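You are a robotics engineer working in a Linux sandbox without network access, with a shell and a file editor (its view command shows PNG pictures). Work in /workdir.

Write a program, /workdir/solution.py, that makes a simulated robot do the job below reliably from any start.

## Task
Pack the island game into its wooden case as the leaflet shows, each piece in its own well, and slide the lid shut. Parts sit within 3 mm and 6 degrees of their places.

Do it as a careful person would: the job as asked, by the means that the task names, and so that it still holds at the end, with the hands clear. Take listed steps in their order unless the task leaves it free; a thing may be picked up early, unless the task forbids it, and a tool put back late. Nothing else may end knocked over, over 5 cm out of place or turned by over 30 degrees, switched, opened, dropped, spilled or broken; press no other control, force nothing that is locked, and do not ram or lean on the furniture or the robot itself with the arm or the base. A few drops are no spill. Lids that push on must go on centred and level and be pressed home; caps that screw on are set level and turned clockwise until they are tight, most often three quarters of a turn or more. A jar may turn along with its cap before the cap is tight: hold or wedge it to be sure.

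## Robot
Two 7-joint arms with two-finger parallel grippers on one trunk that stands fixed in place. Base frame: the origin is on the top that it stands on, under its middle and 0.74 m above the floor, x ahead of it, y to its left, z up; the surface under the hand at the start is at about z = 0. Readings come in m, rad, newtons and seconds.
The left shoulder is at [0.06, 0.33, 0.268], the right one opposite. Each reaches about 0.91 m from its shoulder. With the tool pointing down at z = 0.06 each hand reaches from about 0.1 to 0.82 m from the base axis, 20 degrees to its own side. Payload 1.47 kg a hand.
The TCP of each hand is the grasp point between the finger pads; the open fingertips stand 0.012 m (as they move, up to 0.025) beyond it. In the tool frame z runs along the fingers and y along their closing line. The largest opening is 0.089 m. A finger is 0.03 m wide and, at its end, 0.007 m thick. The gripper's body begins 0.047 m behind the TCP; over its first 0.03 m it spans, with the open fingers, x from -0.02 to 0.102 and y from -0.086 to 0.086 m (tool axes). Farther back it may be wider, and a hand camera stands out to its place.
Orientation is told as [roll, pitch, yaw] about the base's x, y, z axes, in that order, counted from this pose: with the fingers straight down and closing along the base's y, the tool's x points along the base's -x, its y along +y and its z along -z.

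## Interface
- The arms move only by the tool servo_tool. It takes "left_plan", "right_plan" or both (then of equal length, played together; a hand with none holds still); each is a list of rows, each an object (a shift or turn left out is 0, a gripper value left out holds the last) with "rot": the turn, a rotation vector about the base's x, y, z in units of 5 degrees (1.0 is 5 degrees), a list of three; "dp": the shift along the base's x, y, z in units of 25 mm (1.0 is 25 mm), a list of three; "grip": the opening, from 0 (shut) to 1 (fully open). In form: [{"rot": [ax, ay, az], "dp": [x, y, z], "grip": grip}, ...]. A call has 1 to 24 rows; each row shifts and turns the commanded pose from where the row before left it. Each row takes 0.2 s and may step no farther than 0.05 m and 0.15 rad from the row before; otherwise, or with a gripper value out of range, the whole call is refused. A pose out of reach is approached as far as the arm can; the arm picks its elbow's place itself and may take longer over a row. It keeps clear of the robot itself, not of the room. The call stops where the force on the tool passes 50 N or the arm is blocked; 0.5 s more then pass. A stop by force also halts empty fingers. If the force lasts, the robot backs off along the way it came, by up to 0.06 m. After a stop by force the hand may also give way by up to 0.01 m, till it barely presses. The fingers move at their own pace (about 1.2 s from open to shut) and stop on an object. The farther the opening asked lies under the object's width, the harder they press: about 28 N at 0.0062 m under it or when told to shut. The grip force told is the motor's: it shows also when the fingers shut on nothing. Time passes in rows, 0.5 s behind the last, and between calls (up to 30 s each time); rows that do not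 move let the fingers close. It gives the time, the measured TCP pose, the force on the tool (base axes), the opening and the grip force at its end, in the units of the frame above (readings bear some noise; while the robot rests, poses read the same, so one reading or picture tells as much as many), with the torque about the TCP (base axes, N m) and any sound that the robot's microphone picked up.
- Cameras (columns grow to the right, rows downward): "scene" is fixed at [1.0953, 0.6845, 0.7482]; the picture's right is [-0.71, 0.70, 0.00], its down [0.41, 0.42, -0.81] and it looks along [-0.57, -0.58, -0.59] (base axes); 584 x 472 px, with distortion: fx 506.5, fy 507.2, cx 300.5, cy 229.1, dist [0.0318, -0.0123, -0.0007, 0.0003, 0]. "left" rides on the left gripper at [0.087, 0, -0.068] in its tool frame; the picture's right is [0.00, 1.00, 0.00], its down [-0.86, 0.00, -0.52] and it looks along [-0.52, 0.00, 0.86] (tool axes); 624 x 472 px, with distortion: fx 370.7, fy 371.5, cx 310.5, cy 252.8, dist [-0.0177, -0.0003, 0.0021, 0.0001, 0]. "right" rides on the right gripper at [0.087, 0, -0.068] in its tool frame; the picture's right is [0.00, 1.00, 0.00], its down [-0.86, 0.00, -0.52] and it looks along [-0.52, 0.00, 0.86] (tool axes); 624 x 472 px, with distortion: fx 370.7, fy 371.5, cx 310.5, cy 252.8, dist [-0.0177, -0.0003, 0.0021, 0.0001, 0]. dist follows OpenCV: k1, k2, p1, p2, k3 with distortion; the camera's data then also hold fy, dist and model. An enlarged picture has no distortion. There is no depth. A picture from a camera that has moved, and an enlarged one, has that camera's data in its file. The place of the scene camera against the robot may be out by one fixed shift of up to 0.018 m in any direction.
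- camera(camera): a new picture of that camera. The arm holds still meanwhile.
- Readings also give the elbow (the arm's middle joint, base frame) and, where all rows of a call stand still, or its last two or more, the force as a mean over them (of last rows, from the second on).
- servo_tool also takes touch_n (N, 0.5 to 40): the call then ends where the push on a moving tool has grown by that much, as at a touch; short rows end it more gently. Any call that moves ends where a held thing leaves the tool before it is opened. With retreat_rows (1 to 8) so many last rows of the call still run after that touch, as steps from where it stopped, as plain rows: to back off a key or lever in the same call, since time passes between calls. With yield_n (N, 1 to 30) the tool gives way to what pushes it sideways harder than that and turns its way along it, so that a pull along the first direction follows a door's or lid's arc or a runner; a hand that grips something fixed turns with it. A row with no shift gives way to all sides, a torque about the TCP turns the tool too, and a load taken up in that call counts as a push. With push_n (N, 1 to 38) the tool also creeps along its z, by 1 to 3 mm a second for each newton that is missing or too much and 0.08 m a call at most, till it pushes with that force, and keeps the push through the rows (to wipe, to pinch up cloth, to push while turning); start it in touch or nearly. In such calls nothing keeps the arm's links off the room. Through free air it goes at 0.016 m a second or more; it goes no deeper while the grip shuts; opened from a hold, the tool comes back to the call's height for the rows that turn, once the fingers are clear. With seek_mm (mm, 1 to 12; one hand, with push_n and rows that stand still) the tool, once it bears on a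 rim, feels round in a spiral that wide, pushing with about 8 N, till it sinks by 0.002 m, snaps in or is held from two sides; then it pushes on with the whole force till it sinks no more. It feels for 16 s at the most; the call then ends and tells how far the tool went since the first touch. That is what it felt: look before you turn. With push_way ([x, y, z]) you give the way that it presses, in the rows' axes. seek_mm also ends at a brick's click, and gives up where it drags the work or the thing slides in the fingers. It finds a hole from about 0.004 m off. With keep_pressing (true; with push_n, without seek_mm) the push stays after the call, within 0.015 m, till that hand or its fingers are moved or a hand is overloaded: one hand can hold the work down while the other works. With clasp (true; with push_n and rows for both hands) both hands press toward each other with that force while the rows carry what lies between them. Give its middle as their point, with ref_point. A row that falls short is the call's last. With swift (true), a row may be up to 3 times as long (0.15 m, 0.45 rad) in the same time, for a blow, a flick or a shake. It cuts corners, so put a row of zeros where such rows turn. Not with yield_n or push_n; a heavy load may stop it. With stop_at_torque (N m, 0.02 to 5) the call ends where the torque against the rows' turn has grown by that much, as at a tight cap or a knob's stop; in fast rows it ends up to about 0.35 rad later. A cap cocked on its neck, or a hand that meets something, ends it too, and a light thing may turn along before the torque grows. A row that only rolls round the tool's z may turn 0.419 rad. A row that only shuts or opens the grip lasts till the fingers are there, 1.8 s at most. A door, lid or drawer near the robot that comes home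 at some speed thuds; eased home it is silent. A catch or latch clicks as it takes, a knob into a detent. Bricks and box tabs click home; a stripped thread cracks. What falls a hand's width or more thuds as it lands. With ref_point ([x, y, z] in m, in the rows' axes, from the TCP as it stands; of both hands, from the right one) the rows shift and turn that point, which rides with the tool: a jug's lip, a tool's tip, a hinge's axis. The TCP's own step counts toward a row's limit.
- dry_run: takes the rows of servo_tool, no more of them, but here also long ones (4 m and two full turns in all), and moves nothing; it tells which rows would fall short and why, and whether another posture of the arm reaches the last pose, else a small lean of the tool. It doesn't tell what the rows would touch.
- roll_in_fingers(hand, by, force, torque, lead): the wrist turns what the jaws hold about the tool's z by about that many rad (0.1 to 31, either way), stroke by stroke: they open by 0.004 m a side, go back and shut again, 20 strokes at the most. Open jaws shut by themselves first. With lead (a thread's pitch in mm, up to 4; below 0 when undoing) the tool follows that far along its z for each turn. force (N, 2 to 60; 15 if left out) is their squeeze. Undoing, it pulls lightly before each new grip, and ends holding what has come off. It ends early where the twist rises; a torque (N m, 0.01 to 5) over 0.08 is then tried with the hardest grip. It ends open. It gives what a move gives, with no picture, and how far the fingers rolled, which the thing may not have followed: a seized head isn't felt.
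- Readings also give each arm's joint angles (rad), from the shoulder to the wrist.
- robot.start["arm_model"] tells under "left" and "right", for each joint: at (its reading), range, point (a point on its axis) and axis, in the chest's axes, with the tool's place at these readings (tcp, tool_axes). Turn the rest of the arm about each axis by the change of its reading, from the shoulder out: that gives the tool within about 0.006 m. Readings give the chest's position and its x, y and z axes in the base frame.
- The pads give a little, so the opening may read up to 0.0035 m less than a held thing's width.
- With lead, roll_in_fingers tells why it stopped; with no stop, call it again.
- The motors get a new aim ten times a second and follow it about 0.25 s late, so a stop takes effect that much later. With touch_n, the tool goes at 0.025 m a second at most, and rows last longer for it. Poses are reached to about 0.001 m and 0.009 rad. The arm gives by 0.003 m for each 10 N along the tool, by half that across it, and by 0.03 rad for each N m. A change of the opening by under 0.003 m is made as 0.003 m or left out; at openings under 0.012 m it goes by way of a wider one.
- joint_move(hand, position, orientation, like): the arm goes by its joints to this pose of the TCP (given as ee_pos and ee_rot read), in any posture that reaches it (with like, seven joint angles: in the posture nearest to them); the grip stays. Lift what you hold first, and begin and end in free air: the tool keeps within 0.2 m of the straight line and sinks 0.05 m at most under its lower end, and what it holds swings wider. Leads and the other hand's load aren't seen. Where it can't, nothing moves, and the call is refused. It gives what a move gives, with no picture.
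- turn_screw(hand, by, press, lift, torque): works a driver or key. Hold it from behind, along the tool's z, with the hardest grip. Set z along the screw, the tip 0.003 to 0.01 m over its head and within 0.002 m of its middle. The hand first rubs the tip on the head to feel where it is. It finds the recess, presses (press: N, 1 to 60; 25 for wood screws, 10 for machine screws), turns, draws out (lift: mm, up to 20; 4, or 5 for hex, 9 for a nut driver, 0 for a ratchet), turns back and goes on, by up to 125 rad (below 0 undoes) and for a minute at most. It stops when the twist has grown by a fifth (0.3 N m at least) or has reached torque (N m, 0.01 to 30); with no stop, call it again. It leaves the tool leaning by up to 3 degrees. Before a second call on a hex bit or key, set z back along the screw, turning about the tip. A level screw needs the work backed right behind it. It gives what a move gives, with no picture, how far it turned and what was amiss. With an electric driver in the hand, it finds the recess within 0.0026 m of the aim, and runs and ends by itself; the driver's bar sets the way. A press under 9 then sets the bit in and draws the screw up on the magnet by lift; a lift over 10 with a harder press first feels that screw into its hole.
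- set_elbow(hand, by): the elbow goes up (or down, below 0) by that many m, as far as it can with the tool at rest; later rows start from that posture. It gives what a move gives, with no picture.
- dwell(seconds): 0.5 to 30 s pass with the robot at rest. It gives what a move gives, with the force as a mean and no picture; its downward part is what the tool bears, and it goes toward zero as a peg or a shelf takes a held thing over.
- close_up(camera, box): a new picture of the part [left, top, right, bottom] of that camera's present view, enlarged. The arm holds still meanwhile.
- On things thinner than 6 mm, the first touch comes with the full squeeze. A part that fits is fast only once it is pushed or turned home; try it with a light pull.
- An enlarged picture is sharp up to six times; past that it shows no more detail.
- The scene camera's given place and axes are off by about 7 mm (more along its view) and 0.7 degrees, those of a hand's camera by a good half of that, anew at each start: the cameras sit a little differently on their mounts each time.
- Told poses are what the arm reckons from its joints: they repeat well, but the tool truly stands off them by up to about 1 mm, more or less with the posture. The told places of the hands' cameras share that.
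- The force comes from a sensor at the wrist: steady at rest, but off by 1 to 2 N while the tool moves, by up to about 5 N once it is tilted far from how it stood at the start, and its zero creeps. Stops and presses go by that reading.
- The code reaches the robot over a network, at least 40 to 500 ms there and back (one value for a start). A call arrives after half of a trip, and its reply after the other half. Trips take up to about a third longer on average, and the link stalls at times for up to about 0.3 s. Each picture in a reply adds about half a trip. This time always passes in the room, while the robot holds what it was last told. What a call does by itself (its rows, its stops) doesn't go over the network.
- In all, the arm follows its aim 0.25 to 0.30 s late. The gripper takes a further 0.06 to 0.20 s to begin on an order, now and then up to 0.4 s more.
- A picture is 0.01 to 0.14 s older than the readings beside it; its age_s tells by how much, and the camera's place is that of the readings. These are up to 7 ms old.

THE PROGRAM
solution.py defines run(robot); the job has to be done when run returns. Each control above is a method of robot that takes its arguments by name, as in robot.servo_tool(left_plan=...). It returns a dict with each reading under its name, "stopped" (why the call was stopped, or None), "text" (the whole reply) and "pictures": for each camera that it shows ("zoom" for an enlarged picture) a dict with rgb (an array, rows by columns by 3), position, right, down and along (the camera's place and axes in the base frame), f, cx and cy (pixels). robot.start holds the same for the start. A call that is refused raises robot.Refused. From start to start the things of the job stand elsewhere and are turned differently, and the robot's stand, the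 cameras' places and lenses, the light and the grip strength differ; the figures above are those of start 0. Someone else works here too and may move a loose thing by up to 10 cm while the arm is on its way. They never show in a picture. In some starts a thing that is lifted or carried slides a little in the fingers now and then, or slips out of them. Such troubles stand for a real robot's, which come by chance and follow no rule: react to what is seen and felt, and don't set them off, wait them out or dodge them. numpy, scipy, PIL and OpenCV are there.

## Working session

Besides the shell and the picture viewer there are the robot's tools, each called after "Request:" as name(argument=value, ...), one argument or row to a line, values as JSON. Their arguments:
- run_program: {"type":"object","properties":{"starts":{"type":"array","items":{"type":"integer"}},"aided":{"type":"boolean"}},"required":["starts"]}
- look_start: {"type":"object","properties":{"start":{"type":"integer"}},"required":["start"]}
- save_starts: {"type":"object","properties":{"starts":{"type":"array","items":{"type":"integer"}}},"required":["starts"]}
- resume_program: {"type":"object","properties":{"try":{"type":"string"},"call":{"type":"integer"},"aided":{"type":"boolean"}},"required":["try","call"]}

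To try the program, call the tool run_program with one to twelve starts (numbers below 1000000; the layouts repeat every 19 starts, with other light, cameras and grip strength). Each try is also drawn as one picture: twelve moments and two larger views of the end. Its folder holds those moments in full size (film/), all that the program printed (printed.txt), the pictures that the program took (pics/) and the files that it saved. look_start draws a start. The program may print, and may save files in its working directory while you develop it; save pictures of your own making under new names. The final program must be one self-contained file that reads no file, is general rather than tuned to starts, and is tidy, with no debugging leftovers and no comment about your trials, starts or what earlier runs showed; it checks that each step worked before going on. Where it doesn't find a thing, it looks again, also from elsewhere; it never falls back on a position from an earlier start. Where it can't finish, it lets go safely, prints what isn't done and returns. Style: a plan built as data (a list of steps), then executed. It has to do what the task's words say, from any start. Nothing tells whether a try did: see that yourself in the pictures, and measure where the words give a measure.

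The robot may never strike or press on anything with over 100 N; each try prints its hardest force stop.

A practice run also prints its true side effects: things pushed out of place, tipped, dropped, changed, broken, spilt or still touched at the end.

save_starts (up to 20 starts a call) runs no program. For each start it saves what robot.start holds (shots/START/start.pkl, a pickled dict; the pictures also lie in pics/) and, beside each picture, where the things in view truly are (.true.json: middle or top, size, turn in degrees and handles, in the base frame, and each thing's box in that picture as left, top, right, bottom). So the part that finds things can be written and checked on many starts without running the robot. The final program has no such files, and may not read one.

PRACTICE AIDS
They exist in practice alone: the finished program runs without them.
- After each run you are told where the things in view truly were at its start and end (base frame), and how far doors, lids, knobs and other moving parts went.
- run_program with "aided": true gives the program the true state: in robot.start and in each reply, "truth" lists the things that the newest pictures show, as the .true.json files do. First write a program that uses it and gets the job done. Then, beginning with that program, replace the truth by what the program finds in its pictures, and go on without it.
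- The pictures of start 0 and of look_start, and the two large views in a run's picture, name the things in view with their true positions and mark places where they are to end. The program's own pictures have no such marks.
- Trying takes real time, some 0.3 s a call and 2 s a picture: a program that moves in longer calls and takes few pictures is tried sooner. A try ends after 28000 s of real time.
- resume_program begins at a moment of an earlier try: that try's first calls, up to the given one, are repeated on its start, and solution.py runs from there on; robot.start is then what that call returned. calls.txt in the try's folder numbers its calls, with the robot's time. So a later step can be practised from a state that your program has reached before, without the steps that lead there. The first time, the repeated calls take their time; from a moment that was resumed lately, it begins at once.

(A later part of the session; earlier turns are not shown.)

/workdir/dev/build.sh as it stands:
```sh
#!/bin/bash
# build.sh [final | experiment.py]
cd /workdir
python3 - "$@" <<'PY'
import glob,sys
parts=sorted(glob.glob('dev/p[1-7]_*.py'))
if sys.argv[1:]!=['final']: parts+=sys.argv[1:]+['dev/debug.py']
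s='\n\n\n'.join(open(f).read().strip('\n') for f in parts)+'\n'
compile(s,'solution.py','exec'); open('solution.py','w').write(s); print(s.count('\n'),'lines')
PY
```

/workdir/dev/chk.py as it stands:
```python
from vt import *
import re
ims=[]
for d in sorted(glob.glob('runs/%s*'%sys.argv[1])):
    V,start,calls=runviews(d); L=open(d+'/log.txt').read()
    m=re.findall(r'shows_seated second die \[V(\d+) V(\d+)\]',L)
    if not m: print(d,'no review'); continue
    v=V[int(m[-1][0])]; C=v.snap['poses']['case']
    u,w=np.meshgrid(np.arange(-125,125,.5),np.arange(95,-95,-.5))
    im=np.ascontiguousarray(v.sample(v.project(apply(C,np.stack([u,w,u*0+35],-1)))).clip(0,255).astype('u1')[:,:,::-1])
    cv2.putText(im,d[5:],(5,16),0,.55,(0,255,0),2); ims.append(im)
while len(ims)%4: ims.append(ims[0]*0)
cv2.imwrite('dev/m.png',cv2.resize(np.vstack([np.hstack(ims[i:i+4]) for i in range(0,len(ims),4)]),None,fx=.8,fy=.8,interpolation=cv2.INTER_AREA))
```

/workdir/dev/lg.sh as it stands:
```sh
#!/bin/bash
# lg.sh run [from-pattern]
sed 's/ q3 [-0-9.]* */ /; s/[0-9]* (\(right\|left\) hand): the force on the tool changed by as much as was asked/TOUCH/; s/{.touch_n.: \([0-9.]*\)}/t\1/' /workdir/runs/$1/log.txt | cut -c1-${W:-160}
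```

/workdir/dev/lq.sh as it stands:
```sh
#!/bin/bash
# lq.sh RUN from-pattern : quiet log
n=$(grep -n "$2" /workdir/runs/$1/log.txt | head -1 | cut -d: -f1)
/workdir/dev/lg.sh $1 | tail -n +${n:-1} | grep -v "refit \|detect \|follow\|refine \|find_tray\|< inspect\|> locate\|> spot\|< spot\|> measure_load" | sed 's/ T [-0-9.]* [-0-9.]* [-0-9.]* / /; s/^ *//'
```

Request:
run_program(
  starts=[200,201,202,203,204,205,206,207,208,209,210,211],
)

```text
start 200: the program ran to its end; ended at 507 s after 358 calls; force stops 0; side effects: none; picture: runs/028_start200/film.png
truly, at the start (base frame, m): game case middle [0.506, -0.045, 0.032], turned -167.0 degrees; player box middle [0.43, -0.285, 0.023], turned 90.0 degrees; player box middle [0.43, -0.415, 0.023], turned 90.0 degrees; player box middle [0.43, -0.22, 0.023], turned 90.0 degrees; player box middle [0.43, -0.35, 0.023], turned 90.0 degrees; card deck middle [0.515, -0.26, 0.027], turned 90.0 degrees; card deck middle [0.515, -0.375, 0.027], turned 90.0 degrees; sand timer middle [0.6, -0.383, 0.017], turned -180.0 degrees; game die middle [0.6, -0.285, 0.015], turned 90.0 degrees; game die middle [0.607, 0.303, 0.015], turned 88.0 degrees; coin pot middle [0.604, 0.223, 0.022], turned 88.0 degrees; lighthouse pawn middle [0.6, -0.22, 0.026], turned 90.0 degrees; sliding lid middle [0.465, 0.309, 0.028], turned 88.0 degrees; island game tray middle [0.507, 0.307, 0.009], turned 88.0 degrees; island game leaflet middle [0.204, -0.026, 0.133], turned 94.0 degrees; island game tray middle [0.515, -0.315, 0.008], turned 90.0 degrees
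truly, at the end (base frame, m): game case middle [0.478, -0.001, 0.032], turned 90.0 degrees; sliding lid middle [0.478, 0.003, 0.064], turned 90.0 degrees; island game tray middle [0.515, -0.315, 0.008], turned 90.0 degrees; island game tray middle [0.507, 0.307, 0.009], turned 88.0 degrees; green shorts middle [0.286, -0.612, 0.036], its own corners (two of the hem, then the upper outer ends) [[0.246, -0.66, 0.005], [0.356, -0.641, 0.005], [0.373, -0.663, 0.03], [0.243, -0.703, 0.009]], the middle of its top edge [0.371, -0.62, 0.049], 19% lying open; clothes basket middle [0.295, -0.61, 0.043], turned 90.0 degrees
The game is packed and the lid is shut. cpu 54

start 201: the program ran to its end; ended at 505 s after 366 calls; force stops 0; side effects: none; picture: runs/028_start201/film.png
truly, at the start (base frame, m): game case middle [0.541, -0.002, 0.032], turned -82.0 degrees; player box middle [0.43, -0.285, 0.023], turned 90.0 degrees; player box middle [0.43, -0.415, 0.023], turned 90.0 degrees; player box middle [0.43, -0.22, 0.023], turned 90.0 degrees; player box middle [0.43, -0.35, 0.023], turned 90.0 degrees; card deck middle [0.515, -0.26, 0.027], turned 90.0 degrees; card deck middle [0.515, -0.375, 0.027], turned 90.0 degrees; sand timer middle [0.6, -0.382, 0.017], turned -180.0 degrees; game die middle [0.6, -0.285, 0.015], turned 90.0 degrees; game die middle [0.607, 0.316, 0.015], turned 90.0 degrees; coin pot middle [0.606, 0.236, 0.022], turned 90.0 degrees; lighthouse pawn middle [0.6, -0.22, 0.026], turned 90.0 degrees; sliding lid middle [0.413, 0.383, 0.027], turned 28.0 degrees; island game leaflet middle [0.201, 0.002, 0.133], turned 89.0 degrees; island game tray middle [0.507, 0.316, 0.009], turned 90.0 degrees; island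 game tray middle [0.515, -0.315, 0.008], turned 90.0 degrees
truly, at the end (base frame, m): game case middle [0.481, 0.001, 0.032], turned 90.0 degrees; sliding lid middle [0.48, 0.006, 0.064], turned 90.0 degrees; island game tray middle [0.507, 0.316, 0.009], turned 90.0 degrees; island game tray middle [0.515, -0.315, 0.008], turned 90.0 degrees; green shorts middle [0.286, -0.612, 0.036], its own corners (two of the hem, then the upper outer ends) [[0.246, -0.66, 0.005], [0.356, -0.64, 0.005], [0.373, -0.663, 0.03], [0.243, -0.703, 0.009]], the middle of its top edge [0.371, -0.62, 0.049], 19% lying open; clothes basket middle [0.295, -0.61, 0.043], turned 90.0 degrees
The game is packed and the lid is shut. cpu 52

start 202: the program ran to its end; ended at 619 s after 366 calls; force stops 0; side effects: none; picture: runs/028_start202/film.png
truly, at the start (base frame, m): game case middle [0.52, -0.01, 0.032], turned 103.0 degrees; player box middle [0.43, -0.285, 0.023], turned 90.0 degrees; player box middle [0.43, -0.415, 0.023], turned 90.0 degrees; player box middle [0.43, -0.22, 0.023], turned 90.0 degrees; player box middle [0.43, -0.35, 0.023], turned 90.0 degrees; card deck middle [0.515, -0.26, 0.027], turned 90.0 degrees; card deck middle [0.515, -0.375, 0.027], turned 90.0 degrees; sand timer middle [0.6, -0.382, 0.017], turned -180.0 degrees; game die middle [0.6, -0.285, 0.015], turned 90.0 degrees; game die middle [0.625, 0.328, 0.015], turned 92.0 degrees; coin pot middle [0.628, 0.248, 0.022], turned 92.0 degrees; lighthouse pawn middle [0.6, -0.22, 0.026], turned 90.0 degrees; sliding lid middle [0.459, 0.43, 0.027], turned -22.0 degrees; island game leaflet middle [0.237, -0.079, 0.133], turned 94.0 degrees; island game tray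 middle [0.515, -0.315, 0.008], turned 90.0 degrees; island game tray middle [0.525, 0.324, 0.009], turned 92.0 degrees
truly, at the end (base frame, m): game case middle [0.592, -0.009, 0.032], turned 103.0 degrees; sliding lid middle [0.591, -0.006, 0.064], turned 103.0 degrees; island game tray middle [0.525, 0.324, 0.009], turned 92.0 degrees; island game tray middle [0.515, -0.315, 0.008], turned 90.0 degrees; green shorts middle [0.286, -0.612, 0.036], its own corners (two of the hem, then the upper outer ends) [[0.246, -0.66, 0.005], [0.356, -0.64, 0.005], [0.373, -0.663, 0.03], [0.243, -0.703, 0.009]], the middle of its top edge [0.371, -0.62, 0.049], 19% lying open; clothes basket middle [0.295, -0.61, 0.043], turned 90.0 degrees
the case has moved. The game is packed and the lid is shut. cpu 68

start 203: the program ran to its end; ended at 674 s after 402 calls; force stops 0; side effects: none; picture: runs/028_start203/film.png
truly, at the start (base frame, m): game case middle [0.541, 0.098, 0.032], turned 6.0 degrees; player box middle [0.43, -0.185, 0.023], turned 90.0 degrees; player box middle [0.43, -0.315, 0.023], turned 90.0 degrees; player box middle [0.43, -0.12, 0.023], turned 90.0 degrees; player box middle [0.43, -0.25, 0.023], turned 90.0 degrees; card deck middle [0.515, -0.16, 0.027], turned 90.0 degrees; card deck middle [0.515, -0.275, 0.027], turned 90.0 degrees; sand timer middle [0.6, -0.282, 0.017], turned -180.0 degrees; game die middle [0.6, -0.185, 0.015], turned 90.0 degrees; game die middle [0.631, 0.365, 0.015], turned 89.0 degrees; coin pot middle [0.629, 0.285, 0.022], turned 89.0 degrees; lighthouse pawn middle [0.6, -0.12, 0.026], turned 90.0 degrees; sliding lid middle [0.489, 0.369, 0.028], turned 89.0 degrees; island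 game leaflet middle [0.2, 0.011, 0.133], turned 101.0 degrees; island game tray middle [0.531, 0.368, 0.009], turned 89.0 degrees; island game tray middle [0.515, -0.215, 0.008], turned 90.0 degrees
truly, at the end (base frame, m): game case middle [0.48, 0.061, 0.032], turned 90.0 degrees; sliding lid middle [0.48, 0.066, 0.064], turned 90.0 degrees; island game tray middle [0.531, 0.368, 0.009], turned 89.0 degrees; green shorts middle [0.286, -0.512, 0.036], its own corners (two of the hem, then the upper outer ends) [[0.246, -0.56, 0.005], [0.356, -0.54, 0.005], [0.373, -0.563, 0.03], [0.243, -0.603, 0.009]], the middle of its top edge [0.371, -0.52, 0.049], 19% lying open; clothes basket middle [0.295, -0.51, 0.043], turned 90.0 degrees; island game tray middle [0.515, -0.215, 0.008], turned 90.0 degrees
The game is packed and the lid is shut. cpu 50

start 204: the program ran to its end; ended at 674 s after 402 calls; force stops 0; side effects: none; picture: runs/028_start204/film.png
truly, at the start (base frame, m): game case middle [0.495, 0.03, 0.032], turned -79.0 degrees; player box middle [0.39, -0.237, 0.023], turned 88.0 degrees; player box middle [0.386, -0.367, 0.023], turned 88.0 degrees; player box middle [0.392, -0.172, 0.023], turned 88.0 degrees; player box middle [0.388, -0.302, 0.023], turned 88.0 degrees; card deck middle [0.476, -0.214, 0.027], turned 88.0 degrees; card deck middle [0.472, -0.329, 0.027], turned 88.0 degrees; sand timer middle [0.557, -0.339, 0.017], turned 178.0 degrees; game die middle [0.56, -0.242, 0.015], turned 88.0 degrees; game die middle [0.58, 0.374, 0.015], turned 96.0 degrees; coin pot middle [0.589, 0.294, 0.022], turned 96.0 degrees; lighthouse pawn middle [0.562, -0.177, 0.026], turned 88.0 degrees; sliding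 lid middle [0.438, 0.358, 0.028], turned 96.0 degrees; island game tray middle [0.48, 0.363, 0.009], turned 96.0 degrees; island game tray middle [0.474, -0.269, 0.008], turned 88.0 degrees; island game leaflet middle [0.192, 0.01, 0.133], turned 94.0 degrees
truly, at the end (base frame, m): game case middle [0.479, 0.013, 0.032], turned 90.0 degrees; sliding lid middle [0.478, 0.017, 0.064], turned 90.0 degrees; island game tray middle [0.48, 0.363, 0.009], turned 96.0 degrees; island game tray middle [0.474, -0.269, 0.008], turned 88.0 degrees; clothes basket middle [0.245, -0.56, 0.043], turned 90.0 degrees; green shorts middle [0.236, -0.562, 0.036], its own corners (two of the hem, then the upper outer ends) [[0.196, -0.61, 0.005], [0.306, -0.591, 0.005], [0.323, -0.613, 0.03], [0.193, -0.653, 0.009]], the middle of its top edge [0.321, -0.57, 0.049], 19% lying open
The game is packed and the lid is shut. cpu 70

start 205: the program ran to its end; ended at 510 s after 368 calls; force stops 0; side effects: none; picture: runs/028_start205/film.png
truly, at the start (base frame, m): game case middle [0.548, 0.044, 0.032], turned -142.0 degrees; player box middle [0.414, -0.233, 0.023], turned 90.0 degrees; player box middle [0.414, -0.363, 0.023], turned 90.0 degrees; player box middle [0.414, -0.168, 0.023], turned 90.0 degrees; player box middle [0.414, -0.298, 0.023], turned 90.0 degrees; card deck middle [0.499, -0.208, 0.027], turned 90.0 degrees; card deck middle [0.499, -0.323, 0.027], turned 90.0 degrees; sand timer middle [0.584, -0.33, 0.017], turned -180.0 degrees; game die middle [0.584, -0.233, 0.015], turned 90.0 degrees; game die middle [0.608, 0.384, 0.015], turned 94.0 degrees; coin pot middle [0.614, 0.304, 0.022], turned 94.0 degrees; lighthouse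 pawn middle [0.584, -0.168, 0.026], turned 90.0 degrees; sliding lid middle [0.463, 0.401, 0.028], turned 106.0 degrees; island game tray middle [0.509, 0.377, 0.009], turned 94.0 degrees; island game leaflet middle [0.199, 0.019, 0.133], turned 95.0 degrees; island game tray middle [0.499, -0.263, 0.008], turned 90.0 degrees
truly, at the end (base frame, m): game case middle [0.481, 0.013, 0.032], turned 90.0 degrees; sliding lid middle [0.481, 0.018, 0.064], turned 90.0 degrees; island game tray middle [0.509, 0.377, 0.009], turned 94.0 degrees; green shorts middle [0.286, -0.562, 0.036], its own corners (two of the hem, then the upper outer ends) [[0.246, -0.61, 0.005], [0.356, -0.591, 0.005], [0.373, -0.613, 0.03], [0.243, -0.653, 0.009]], the middle of its top edge [0.371, -0.57, 0.049], 19% lying open; clothes basket middle [0.295, -0.56, 0.043], turned 90.0 degrees; island game tray middle [0.499, -0.263, 0.008], turned 90.0 degrees
The game is packed and the lid is shut. cpu 51

start 206: the program ran to its end; ended at 528 s after 332 calls; force stops 0; side effects: none; picture: runs/028_start206/film.png
truly, at the start (base frame, m): game case middle [0.515, -0.005, 0.032], turned 94.0 degrees; player box middle [0.434, -0.28, 0.023], turned 89.0 degrees; player box middle [0.431, -0.41, 0.023], turned 89.0 degrees; player box middle [0.435, -0.215, 0.023], turned 89.0 degrees; player box middle [0.432, -0.345, 0.023], turned 89.0 degrees; card deck middle [0.519, -0.257, 0.027], turned 89.0 degrees; card deck middle [0.517, -0.372, 0.027], turned 89.0 degrees; sand timer middle [0.602, -0.381, 0.017], turned 179.0 degrees; game die middle [0.604, -0.284, 0.015], turned 89.0 degrees; game die middle [0.617, 0.324, 0.015], turned 94.0 degrees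; coin pot middle [0.622, 0.244, 0.022], turned 94.0 degrees; lighthouse pawn middle [0.605, -0.219, 0.026], turned 89.0 degrees; sliding lid middle [0.475, 0.314, 0.028], turned 94.0 degrees; island game tray middle [0.517, 0.317, 0.009], turned 94.0 degrees; island game leaflet middle [0.209, -0.034, 0.133], turned 92.0 degrees; island game tray middle [0.518, -0.312, 0.008], turned 89.0 degrees
truly, at the end (base frame, m): game case middle [0.514, -0.005, 0.032], turned 94.0 degrees; sliding lid middle [0.514, -0.002, 0.064], turned 94.0 degrees; island game tray middle [0.517, 0.317, 0.009], turned 94.0 degrees; island game tray middle [0.518, -0.312, 0.008], turned 89.0 degrees; green shorts middle [0.286, -0.612, 0.036], its own corners (two of the hem, then the upper outer ends) [[0.246, -0.66, 0.005], [0.356, -0.64, 0.005], [0.373, -0.663, 0.03], [0.243, -0.703, 0.009]], the middle of its top edge [0.371, -0.62, 0.049], 19% lying open; clothes basket middle [0.295, -0.61, 0.043], turned 90.0 degrees
The game is packed and the lid is shut. cpu 48

start 207: the program ran to its end; ended at 736 s after 412 calls; force stops 0; side effects: none; picture: runs/028_start207/film.png
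truly, at the start (base frame, m): game case middle [0.504, 0.092, 0.032], turned -83.0 degrees; player box middle [0.43, -0.185, 0.023], turned 90.0 degrees; player box middle [0.43, -0.315, 0.023], turned 90.0 degrees; player box middle [0.43, -0.12, 0.023], turned 90.0 degrees; player box middle [0.43, -0.25, 0.023], turned 90.0 degrees; card deck middle [0.515, -0.16, 0.027], turned 90.0 degrees; card deck middle [0.515, -0.275, 0.027], turned 90.0 degrees; sand timer middle [0.6, -0.282, 0.017], turned -180.0 degrees; game die middle [0.6, -0.185, 0.015], turned 90.0 degrees; game die middle [0.61, 0.428, 0.015], turned 94.0 degrees; coin pot middle [0.615, 0.348, 0.022], turned 94.0 degrees; lighthouse pawn middle [0.6, -0.12, 0.026], turned 90.0 degrees; sliding lid middle [0.468, 0.419, 0.028], turned 94.0 degrees; island game leaflet middle [0.244, 0.011, 0.133], turned 87.0 degrees; island game tray middle [0.515, -0.215, 0.008], turned 90.0 degrees; island game tray middle [0.51, 0.422, 0.009], turned 94.0 degrees
truly, at the end (base frame, m): game case middle [0.479, 0.063, 0.032], turned 89.0 degrees; sliding lid middle [0.48, 0.067, 0.064], turned 89.0 degrees; island game tray middle [0.51, 0.422, 0.009], turned 94.0 degrees; green shorts middle [0.286, -0.512, 0.036], its own corners (two of the hem, then the upper outer ends) [[0.246, -0.56, 0.005], [0.356, -0.54, 0.005], [0.373, -0.563, 0.03], [0.243, -0.603, 0.009]], the middle of its top edge [0.371, -0.52, 0.049], 19% lying open; clothes basket middle [0.295, -0.51, 0.043], turned 90.0 degrees; island game tray middle [0.515, -0.215, 0.008], turned 90.0 degrees
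the yellow box has moved. The game is packed and the lid is shut. cpu 66

start 208: the program ran to its end; ended at 608 s after 378 calls; force stops 0; side effects: none; picture: runs/028_start208/film.png
truly, at the start (base frame, m): game case middle [0.537, 0.086, 0.032], turned -35.0 degrees; player box middle [0.43, -0.185, 0.023], turned 90.0 degrees; player box middle [0.43, -0.315, 0.023], turned 90.0 degrees; player box middle [0.43, -0.12, 0.023], turned 90.0 degrees; player box middle [0.43, -0.25, 0.023], turned 90.0 degrees; card deck middle [0.515, -0.16, 0.027], turned 90.0 degrees; card deck middle [0.515, -0.275, 0.027], turned 90.0 degrees; sand timer middle [0.6, -0.283, 0.017], turned -180.0 degrees; game die middle [0.6, -0.185, 0.015], turned 90.0 degrees; game die middle [0.633, 0.432, 0.015], turned 89.0 degrees; coin pot middle [0.631, 0.352, 0.022], turned 89.0 degrees; lighthouse pawn middle [0.6, -0.12, 0.026], turned 90.0 degrees; sliding lid middle [0.475, 0.529, 0.028], turned -12.0 degrees; island game leaflet middle [0.207, -0.027, 0.133], turned 98.0 degrees; island game tray middle [0.533, 0.435, 0.009], turned 89.0 degrees; island game tray middle [0.515, -0.215, 0.008], turned 90.0 degrees
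truly, at the end (base frame, m): game case middle [0.477, 0.062, 0.032], turned 91.0 degrees; sliding lid middle [0.476, 0.066, 0.064], turned 91.0 degrees; island game tray middle [0.533, 0.435, 0.009], turned 89.0 degrees; green shorts middle [0.286, -0.512, 0.036], its own corners (two of the hem, then the upper outer ends) [[0.246, -0.56, 0.005], [0.356, -0.541, 0.005], [0.373, -0.563, 0.03], [0.243, -0.603, 0.009]], the middle of its top edge [0.371, -0.52, 0.049], 19% lying open; clothes basket middle [0.295, -0.51, 0.043], turned 90.0 degrees; island game tray middle [0.515, -0.215, 0.008], turned 90.0 degrees
The game is packed and the lid is shut. cpu 53

start 209: the program ran to its end; ended at 797 s after 477 calls; force stops 0; side effects: none; picture: runs/028_start209/film.png
truly, at the start (base frame, m): game case middle [0.503, 0.002, 0.032], turned 158.0 degrees; player box middle [0.444, -0.285, 0.023], turned 89.0 degrees; player box middle [0.443, -0.415, 0.023], turned 89.0 degrees; player box middle [0.445, -0.22, 0.023], turned 89.0 degrees; player box middle [0.444, -0.35, 0.023], turned 89.0 degrees; card deck middle [0.529, -0.26, 0.027], turned 89.0 degrees; card deck middle [0.528, -0.375, 0.027], turned 89.0 degrees; sand timer middle [0.613, -0.384, 0.017], turned 179.0 degrees; game die middle [0.614, -0.286, 0.015], turned 89.0 degrees; game die middle [0.64, 0.291, 0.015], turned 90.0 degrees; coin pot middle [0.64, 0.211, 0.022], turned 90.0 degrees; lighthouse pawn middle [0.615, -0.221, 0.026], turned 89.0 degrees; sliding lid middle [0.403, 0.371, 0.027], turned -26.0 degrees; island game leaflet middle [0.213, 0.006, 0.133], turned 96.0 degrees; island game tray middle [0.54, 0.29, 0.009], turned 90.0 degrees;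 island game tray middle [0.529, -0.315, 0.008], turned 89.0 degrees
truly, at the end (base frame, m): game case middle [0.479, -0.001, 0.032], turned 90.0 degrees; sliding lid middle [0.48, 0.003, 0.064], turned 90.0 degrees; island game tray middle [0.529, -0.315, 0.008], turned 89.0 degrees; island game tray middle [0.54, 0.29, 0.009], turned 90.0 degrees; green shorts middle [0.286, -0.612, 0.036], its own corners (two of the hem, then the upper outer ends) [[0.246, -0.66, 0.005], [0.356, -0.64, 0.005], [0.373, -0.663, 0.03], [0.243, -0.703, 0.009]], the middle of its top edge [0.371, -0.62, 0.049], 19% lying open; clothes basket middle [0.295, -0.61, 0.043], turned 90.0 degrees
the blue box is not between the fingers. the coin pot slipped out of the fingers. The game is packed and the lid is shut. cpu 70

start 210: the program ran to its end; ended at 592 s after 350 calls; force stops 0; side effects: none; picture: runs/028_start210/film.png
truly, at the start (base frame, m): game case middle [0.532, -0.003, 0.032], turned 88.0 degrees; player box middle [0.424, -0.283, 0.023], turned 90.0 degrees; player box middle [0.424, -0.413, 0.023], turned 90.0 degrees; player box middle [0.424, -0.218, 0.023], turned 90.0 degrees; player box middle [0.424, -0.348, 0.023], turned 90.0 degrees; card deck middle [0.509, -0.258, 0.027], turned 90.0 degrees; card deck middle [0.509, -0.373, 0.027], turned 90.0 degrees; sand timer middle [0.594, -0.38, 0.017], turned -180.0 degrees; game die middle [0.594, -0.282, 0.015], turned 90.0 degrees; game die middle [0.617, 0.293, 0.015], turned 89.0 degrees; coin pot middle [0.615, 0.213, 0.022], turned 89.0 degrees; lighthouse pawn middle [0.594, -0.217, 0.026], turned 90.0 degrees; sliding lid middle [0.475, 0.296, 0.028], turned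 89.0 degrees; island game tray middle [0.509, -0.313, 0.008], turned 90.0 degrees; island game leaflet middle [0.202, -0.069, 0.133], turned 90.0 degrees; island game tray middle [0.517, 0.295, 0.009], turned 89.0 degrees
truly, at the end (base frame, m): game case middle [0.532, -0.002, 0.032], turned 88.0 degrees; sliding lid middle [0.532, 0.002, 0.064], turned 88.0 degrees; island game tray middle [0.509, -0.313, 0.008], turned 90.0 degrees; island game tray middle [0.517, 0.295, 0.009], turned 89.0 degrees; green shorts middle [0.286, -0.612, 0.036], its own corners (two of the hem, then the upper outer ends) [[0.246, -0.66, 0.005], [0.356, -0.64, 0.005], [0.373, -0.663, 0.03], [0.243, -0.703, 0.009]], the middle of its top edge [0.371, -0.62, 0.049], 19% lying open; clothes basket middle [0.295, -0.61, 0.043], turned 90.0 degrees
The game is packed and the lid is shut. cpu 50

start 211: the program ran to its end; ended at 547 s after 368 calls; force stops 0; side effects: none; picture: runs/028_start211/film.png
truly, at the start (base frame, m): game case middle [0.503, 0.124, 0.032], turned -5.0 degrees; player box middle [0.445, -0.173, 0.023], turned 83.0 degrees; player box middle [0.429, -0.302, 0.023], turned 83.0 degrees; player box middle [0.453, -0.109, 0.023], turned 83.0 degrees; player box middle [0.437, -0.238, 0.023], turned 83.0 degrees; card deck middle [0.533, -0.159, 0.027], turned 83.0 degrees; card deck middle [0.519, -0.273, 0.027], turned 83.0 degrees; sand timer middle [0.602, -0.291, 0.017], turned 173.0 degrees; game die middle [0.614, -0.194, 0.015], turned 83.0 degrees; game die middle [0.614, 0.445, 0.015], turned 90.0 degrees; coin pot middle [0.614, 0.365, 0.022], turned 90.0 degrees; lighthouse pawn middle [0.622, -0.13, 0.026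], turned 83.0 degrees; sliding lid middle [0.472, 0.445, 0.028], turned 90.0 degrees; island game leaflet middle [0.217, 0.073, 0.133], turned 90.0 degrees; island game tray middle [0.526, -0.213, 0.008], turned 83.0 degrees; island game tray middle [0.514, 0.445, 0.009], turned 90.0 degrees
truly, at the end (base frame, m): game case middle [0.46, 0.083, 0.032], turned 90.0 degrees; sliding lid middle [0.459, 0.087, 0.064], turned 90.0 degrees; island game tray middle [0.514, 0.445, 0.009], turned 90.0 degrees; green shorts middle [0.286, -0.512, 0.036], its own corners (two of the hem, then the upper outer ends) [[0.246, -0.56, 0.005], [0.356, -0.54, 0.005], [0.373, -0.563, 0.03], [0.243, -0.603, 0.009]], the middle of its top edge [0.371, -0.52, 0.049], 19% lying open; clothes basket middle [0.295, -0.51, 0.043], turned 90.0 degrees; island game tray middle [0.526, -0.213, 0.008], turned 83.0 degrees
The game is packed and the lid is shut. cpu 55
```

```bash
cd /workdir; cp solution.py dev/good_028.py; python3 dev/chk.py 028; for s in 203 204; do echo == $s; dev/lq.sh 028_start$s "> pack red" | grep "> examine\|> find\|> make_room\|> lay\|insert False\|seat False\|glance False" | tr '\n' '|'; echo; done
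```

```text
== 203
< insert False|> examine lid|
== 204
< insert False|> examine lid|
```

View /workdir/dev/m.png

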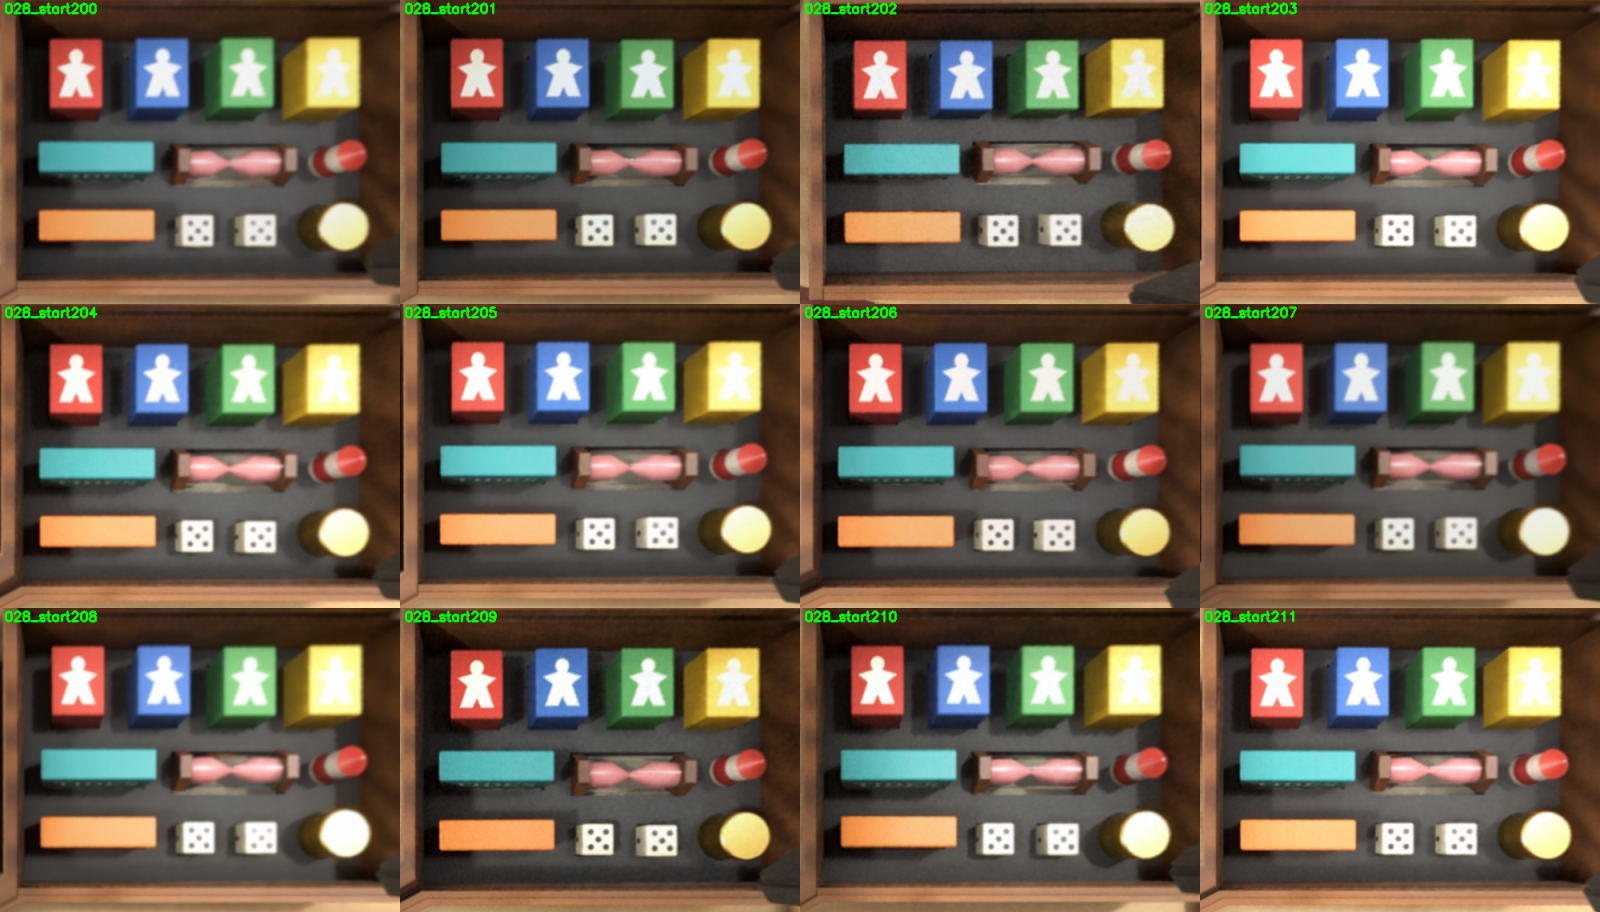

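```bash
cd /workdir && dev/build.sh final && cp solution.py dev/final_v2.py && grep -nE "open\(|pickle|truth|aided|import " solution.py; rm -f runs/02[78]*/calls.pkl
```

```text
2120 lines
7:import functools
8:import itertools
9:from collections import namedtuple
11:import cv2
12:import numpy as np
13:from scipy.ndimage import gaussian_filter1d, grey_dilation
14:from scipy.optimize import least_squares
15:from scipy.spatial.distance import cdist
16:from scipy.spatial.transform import Rotation
```

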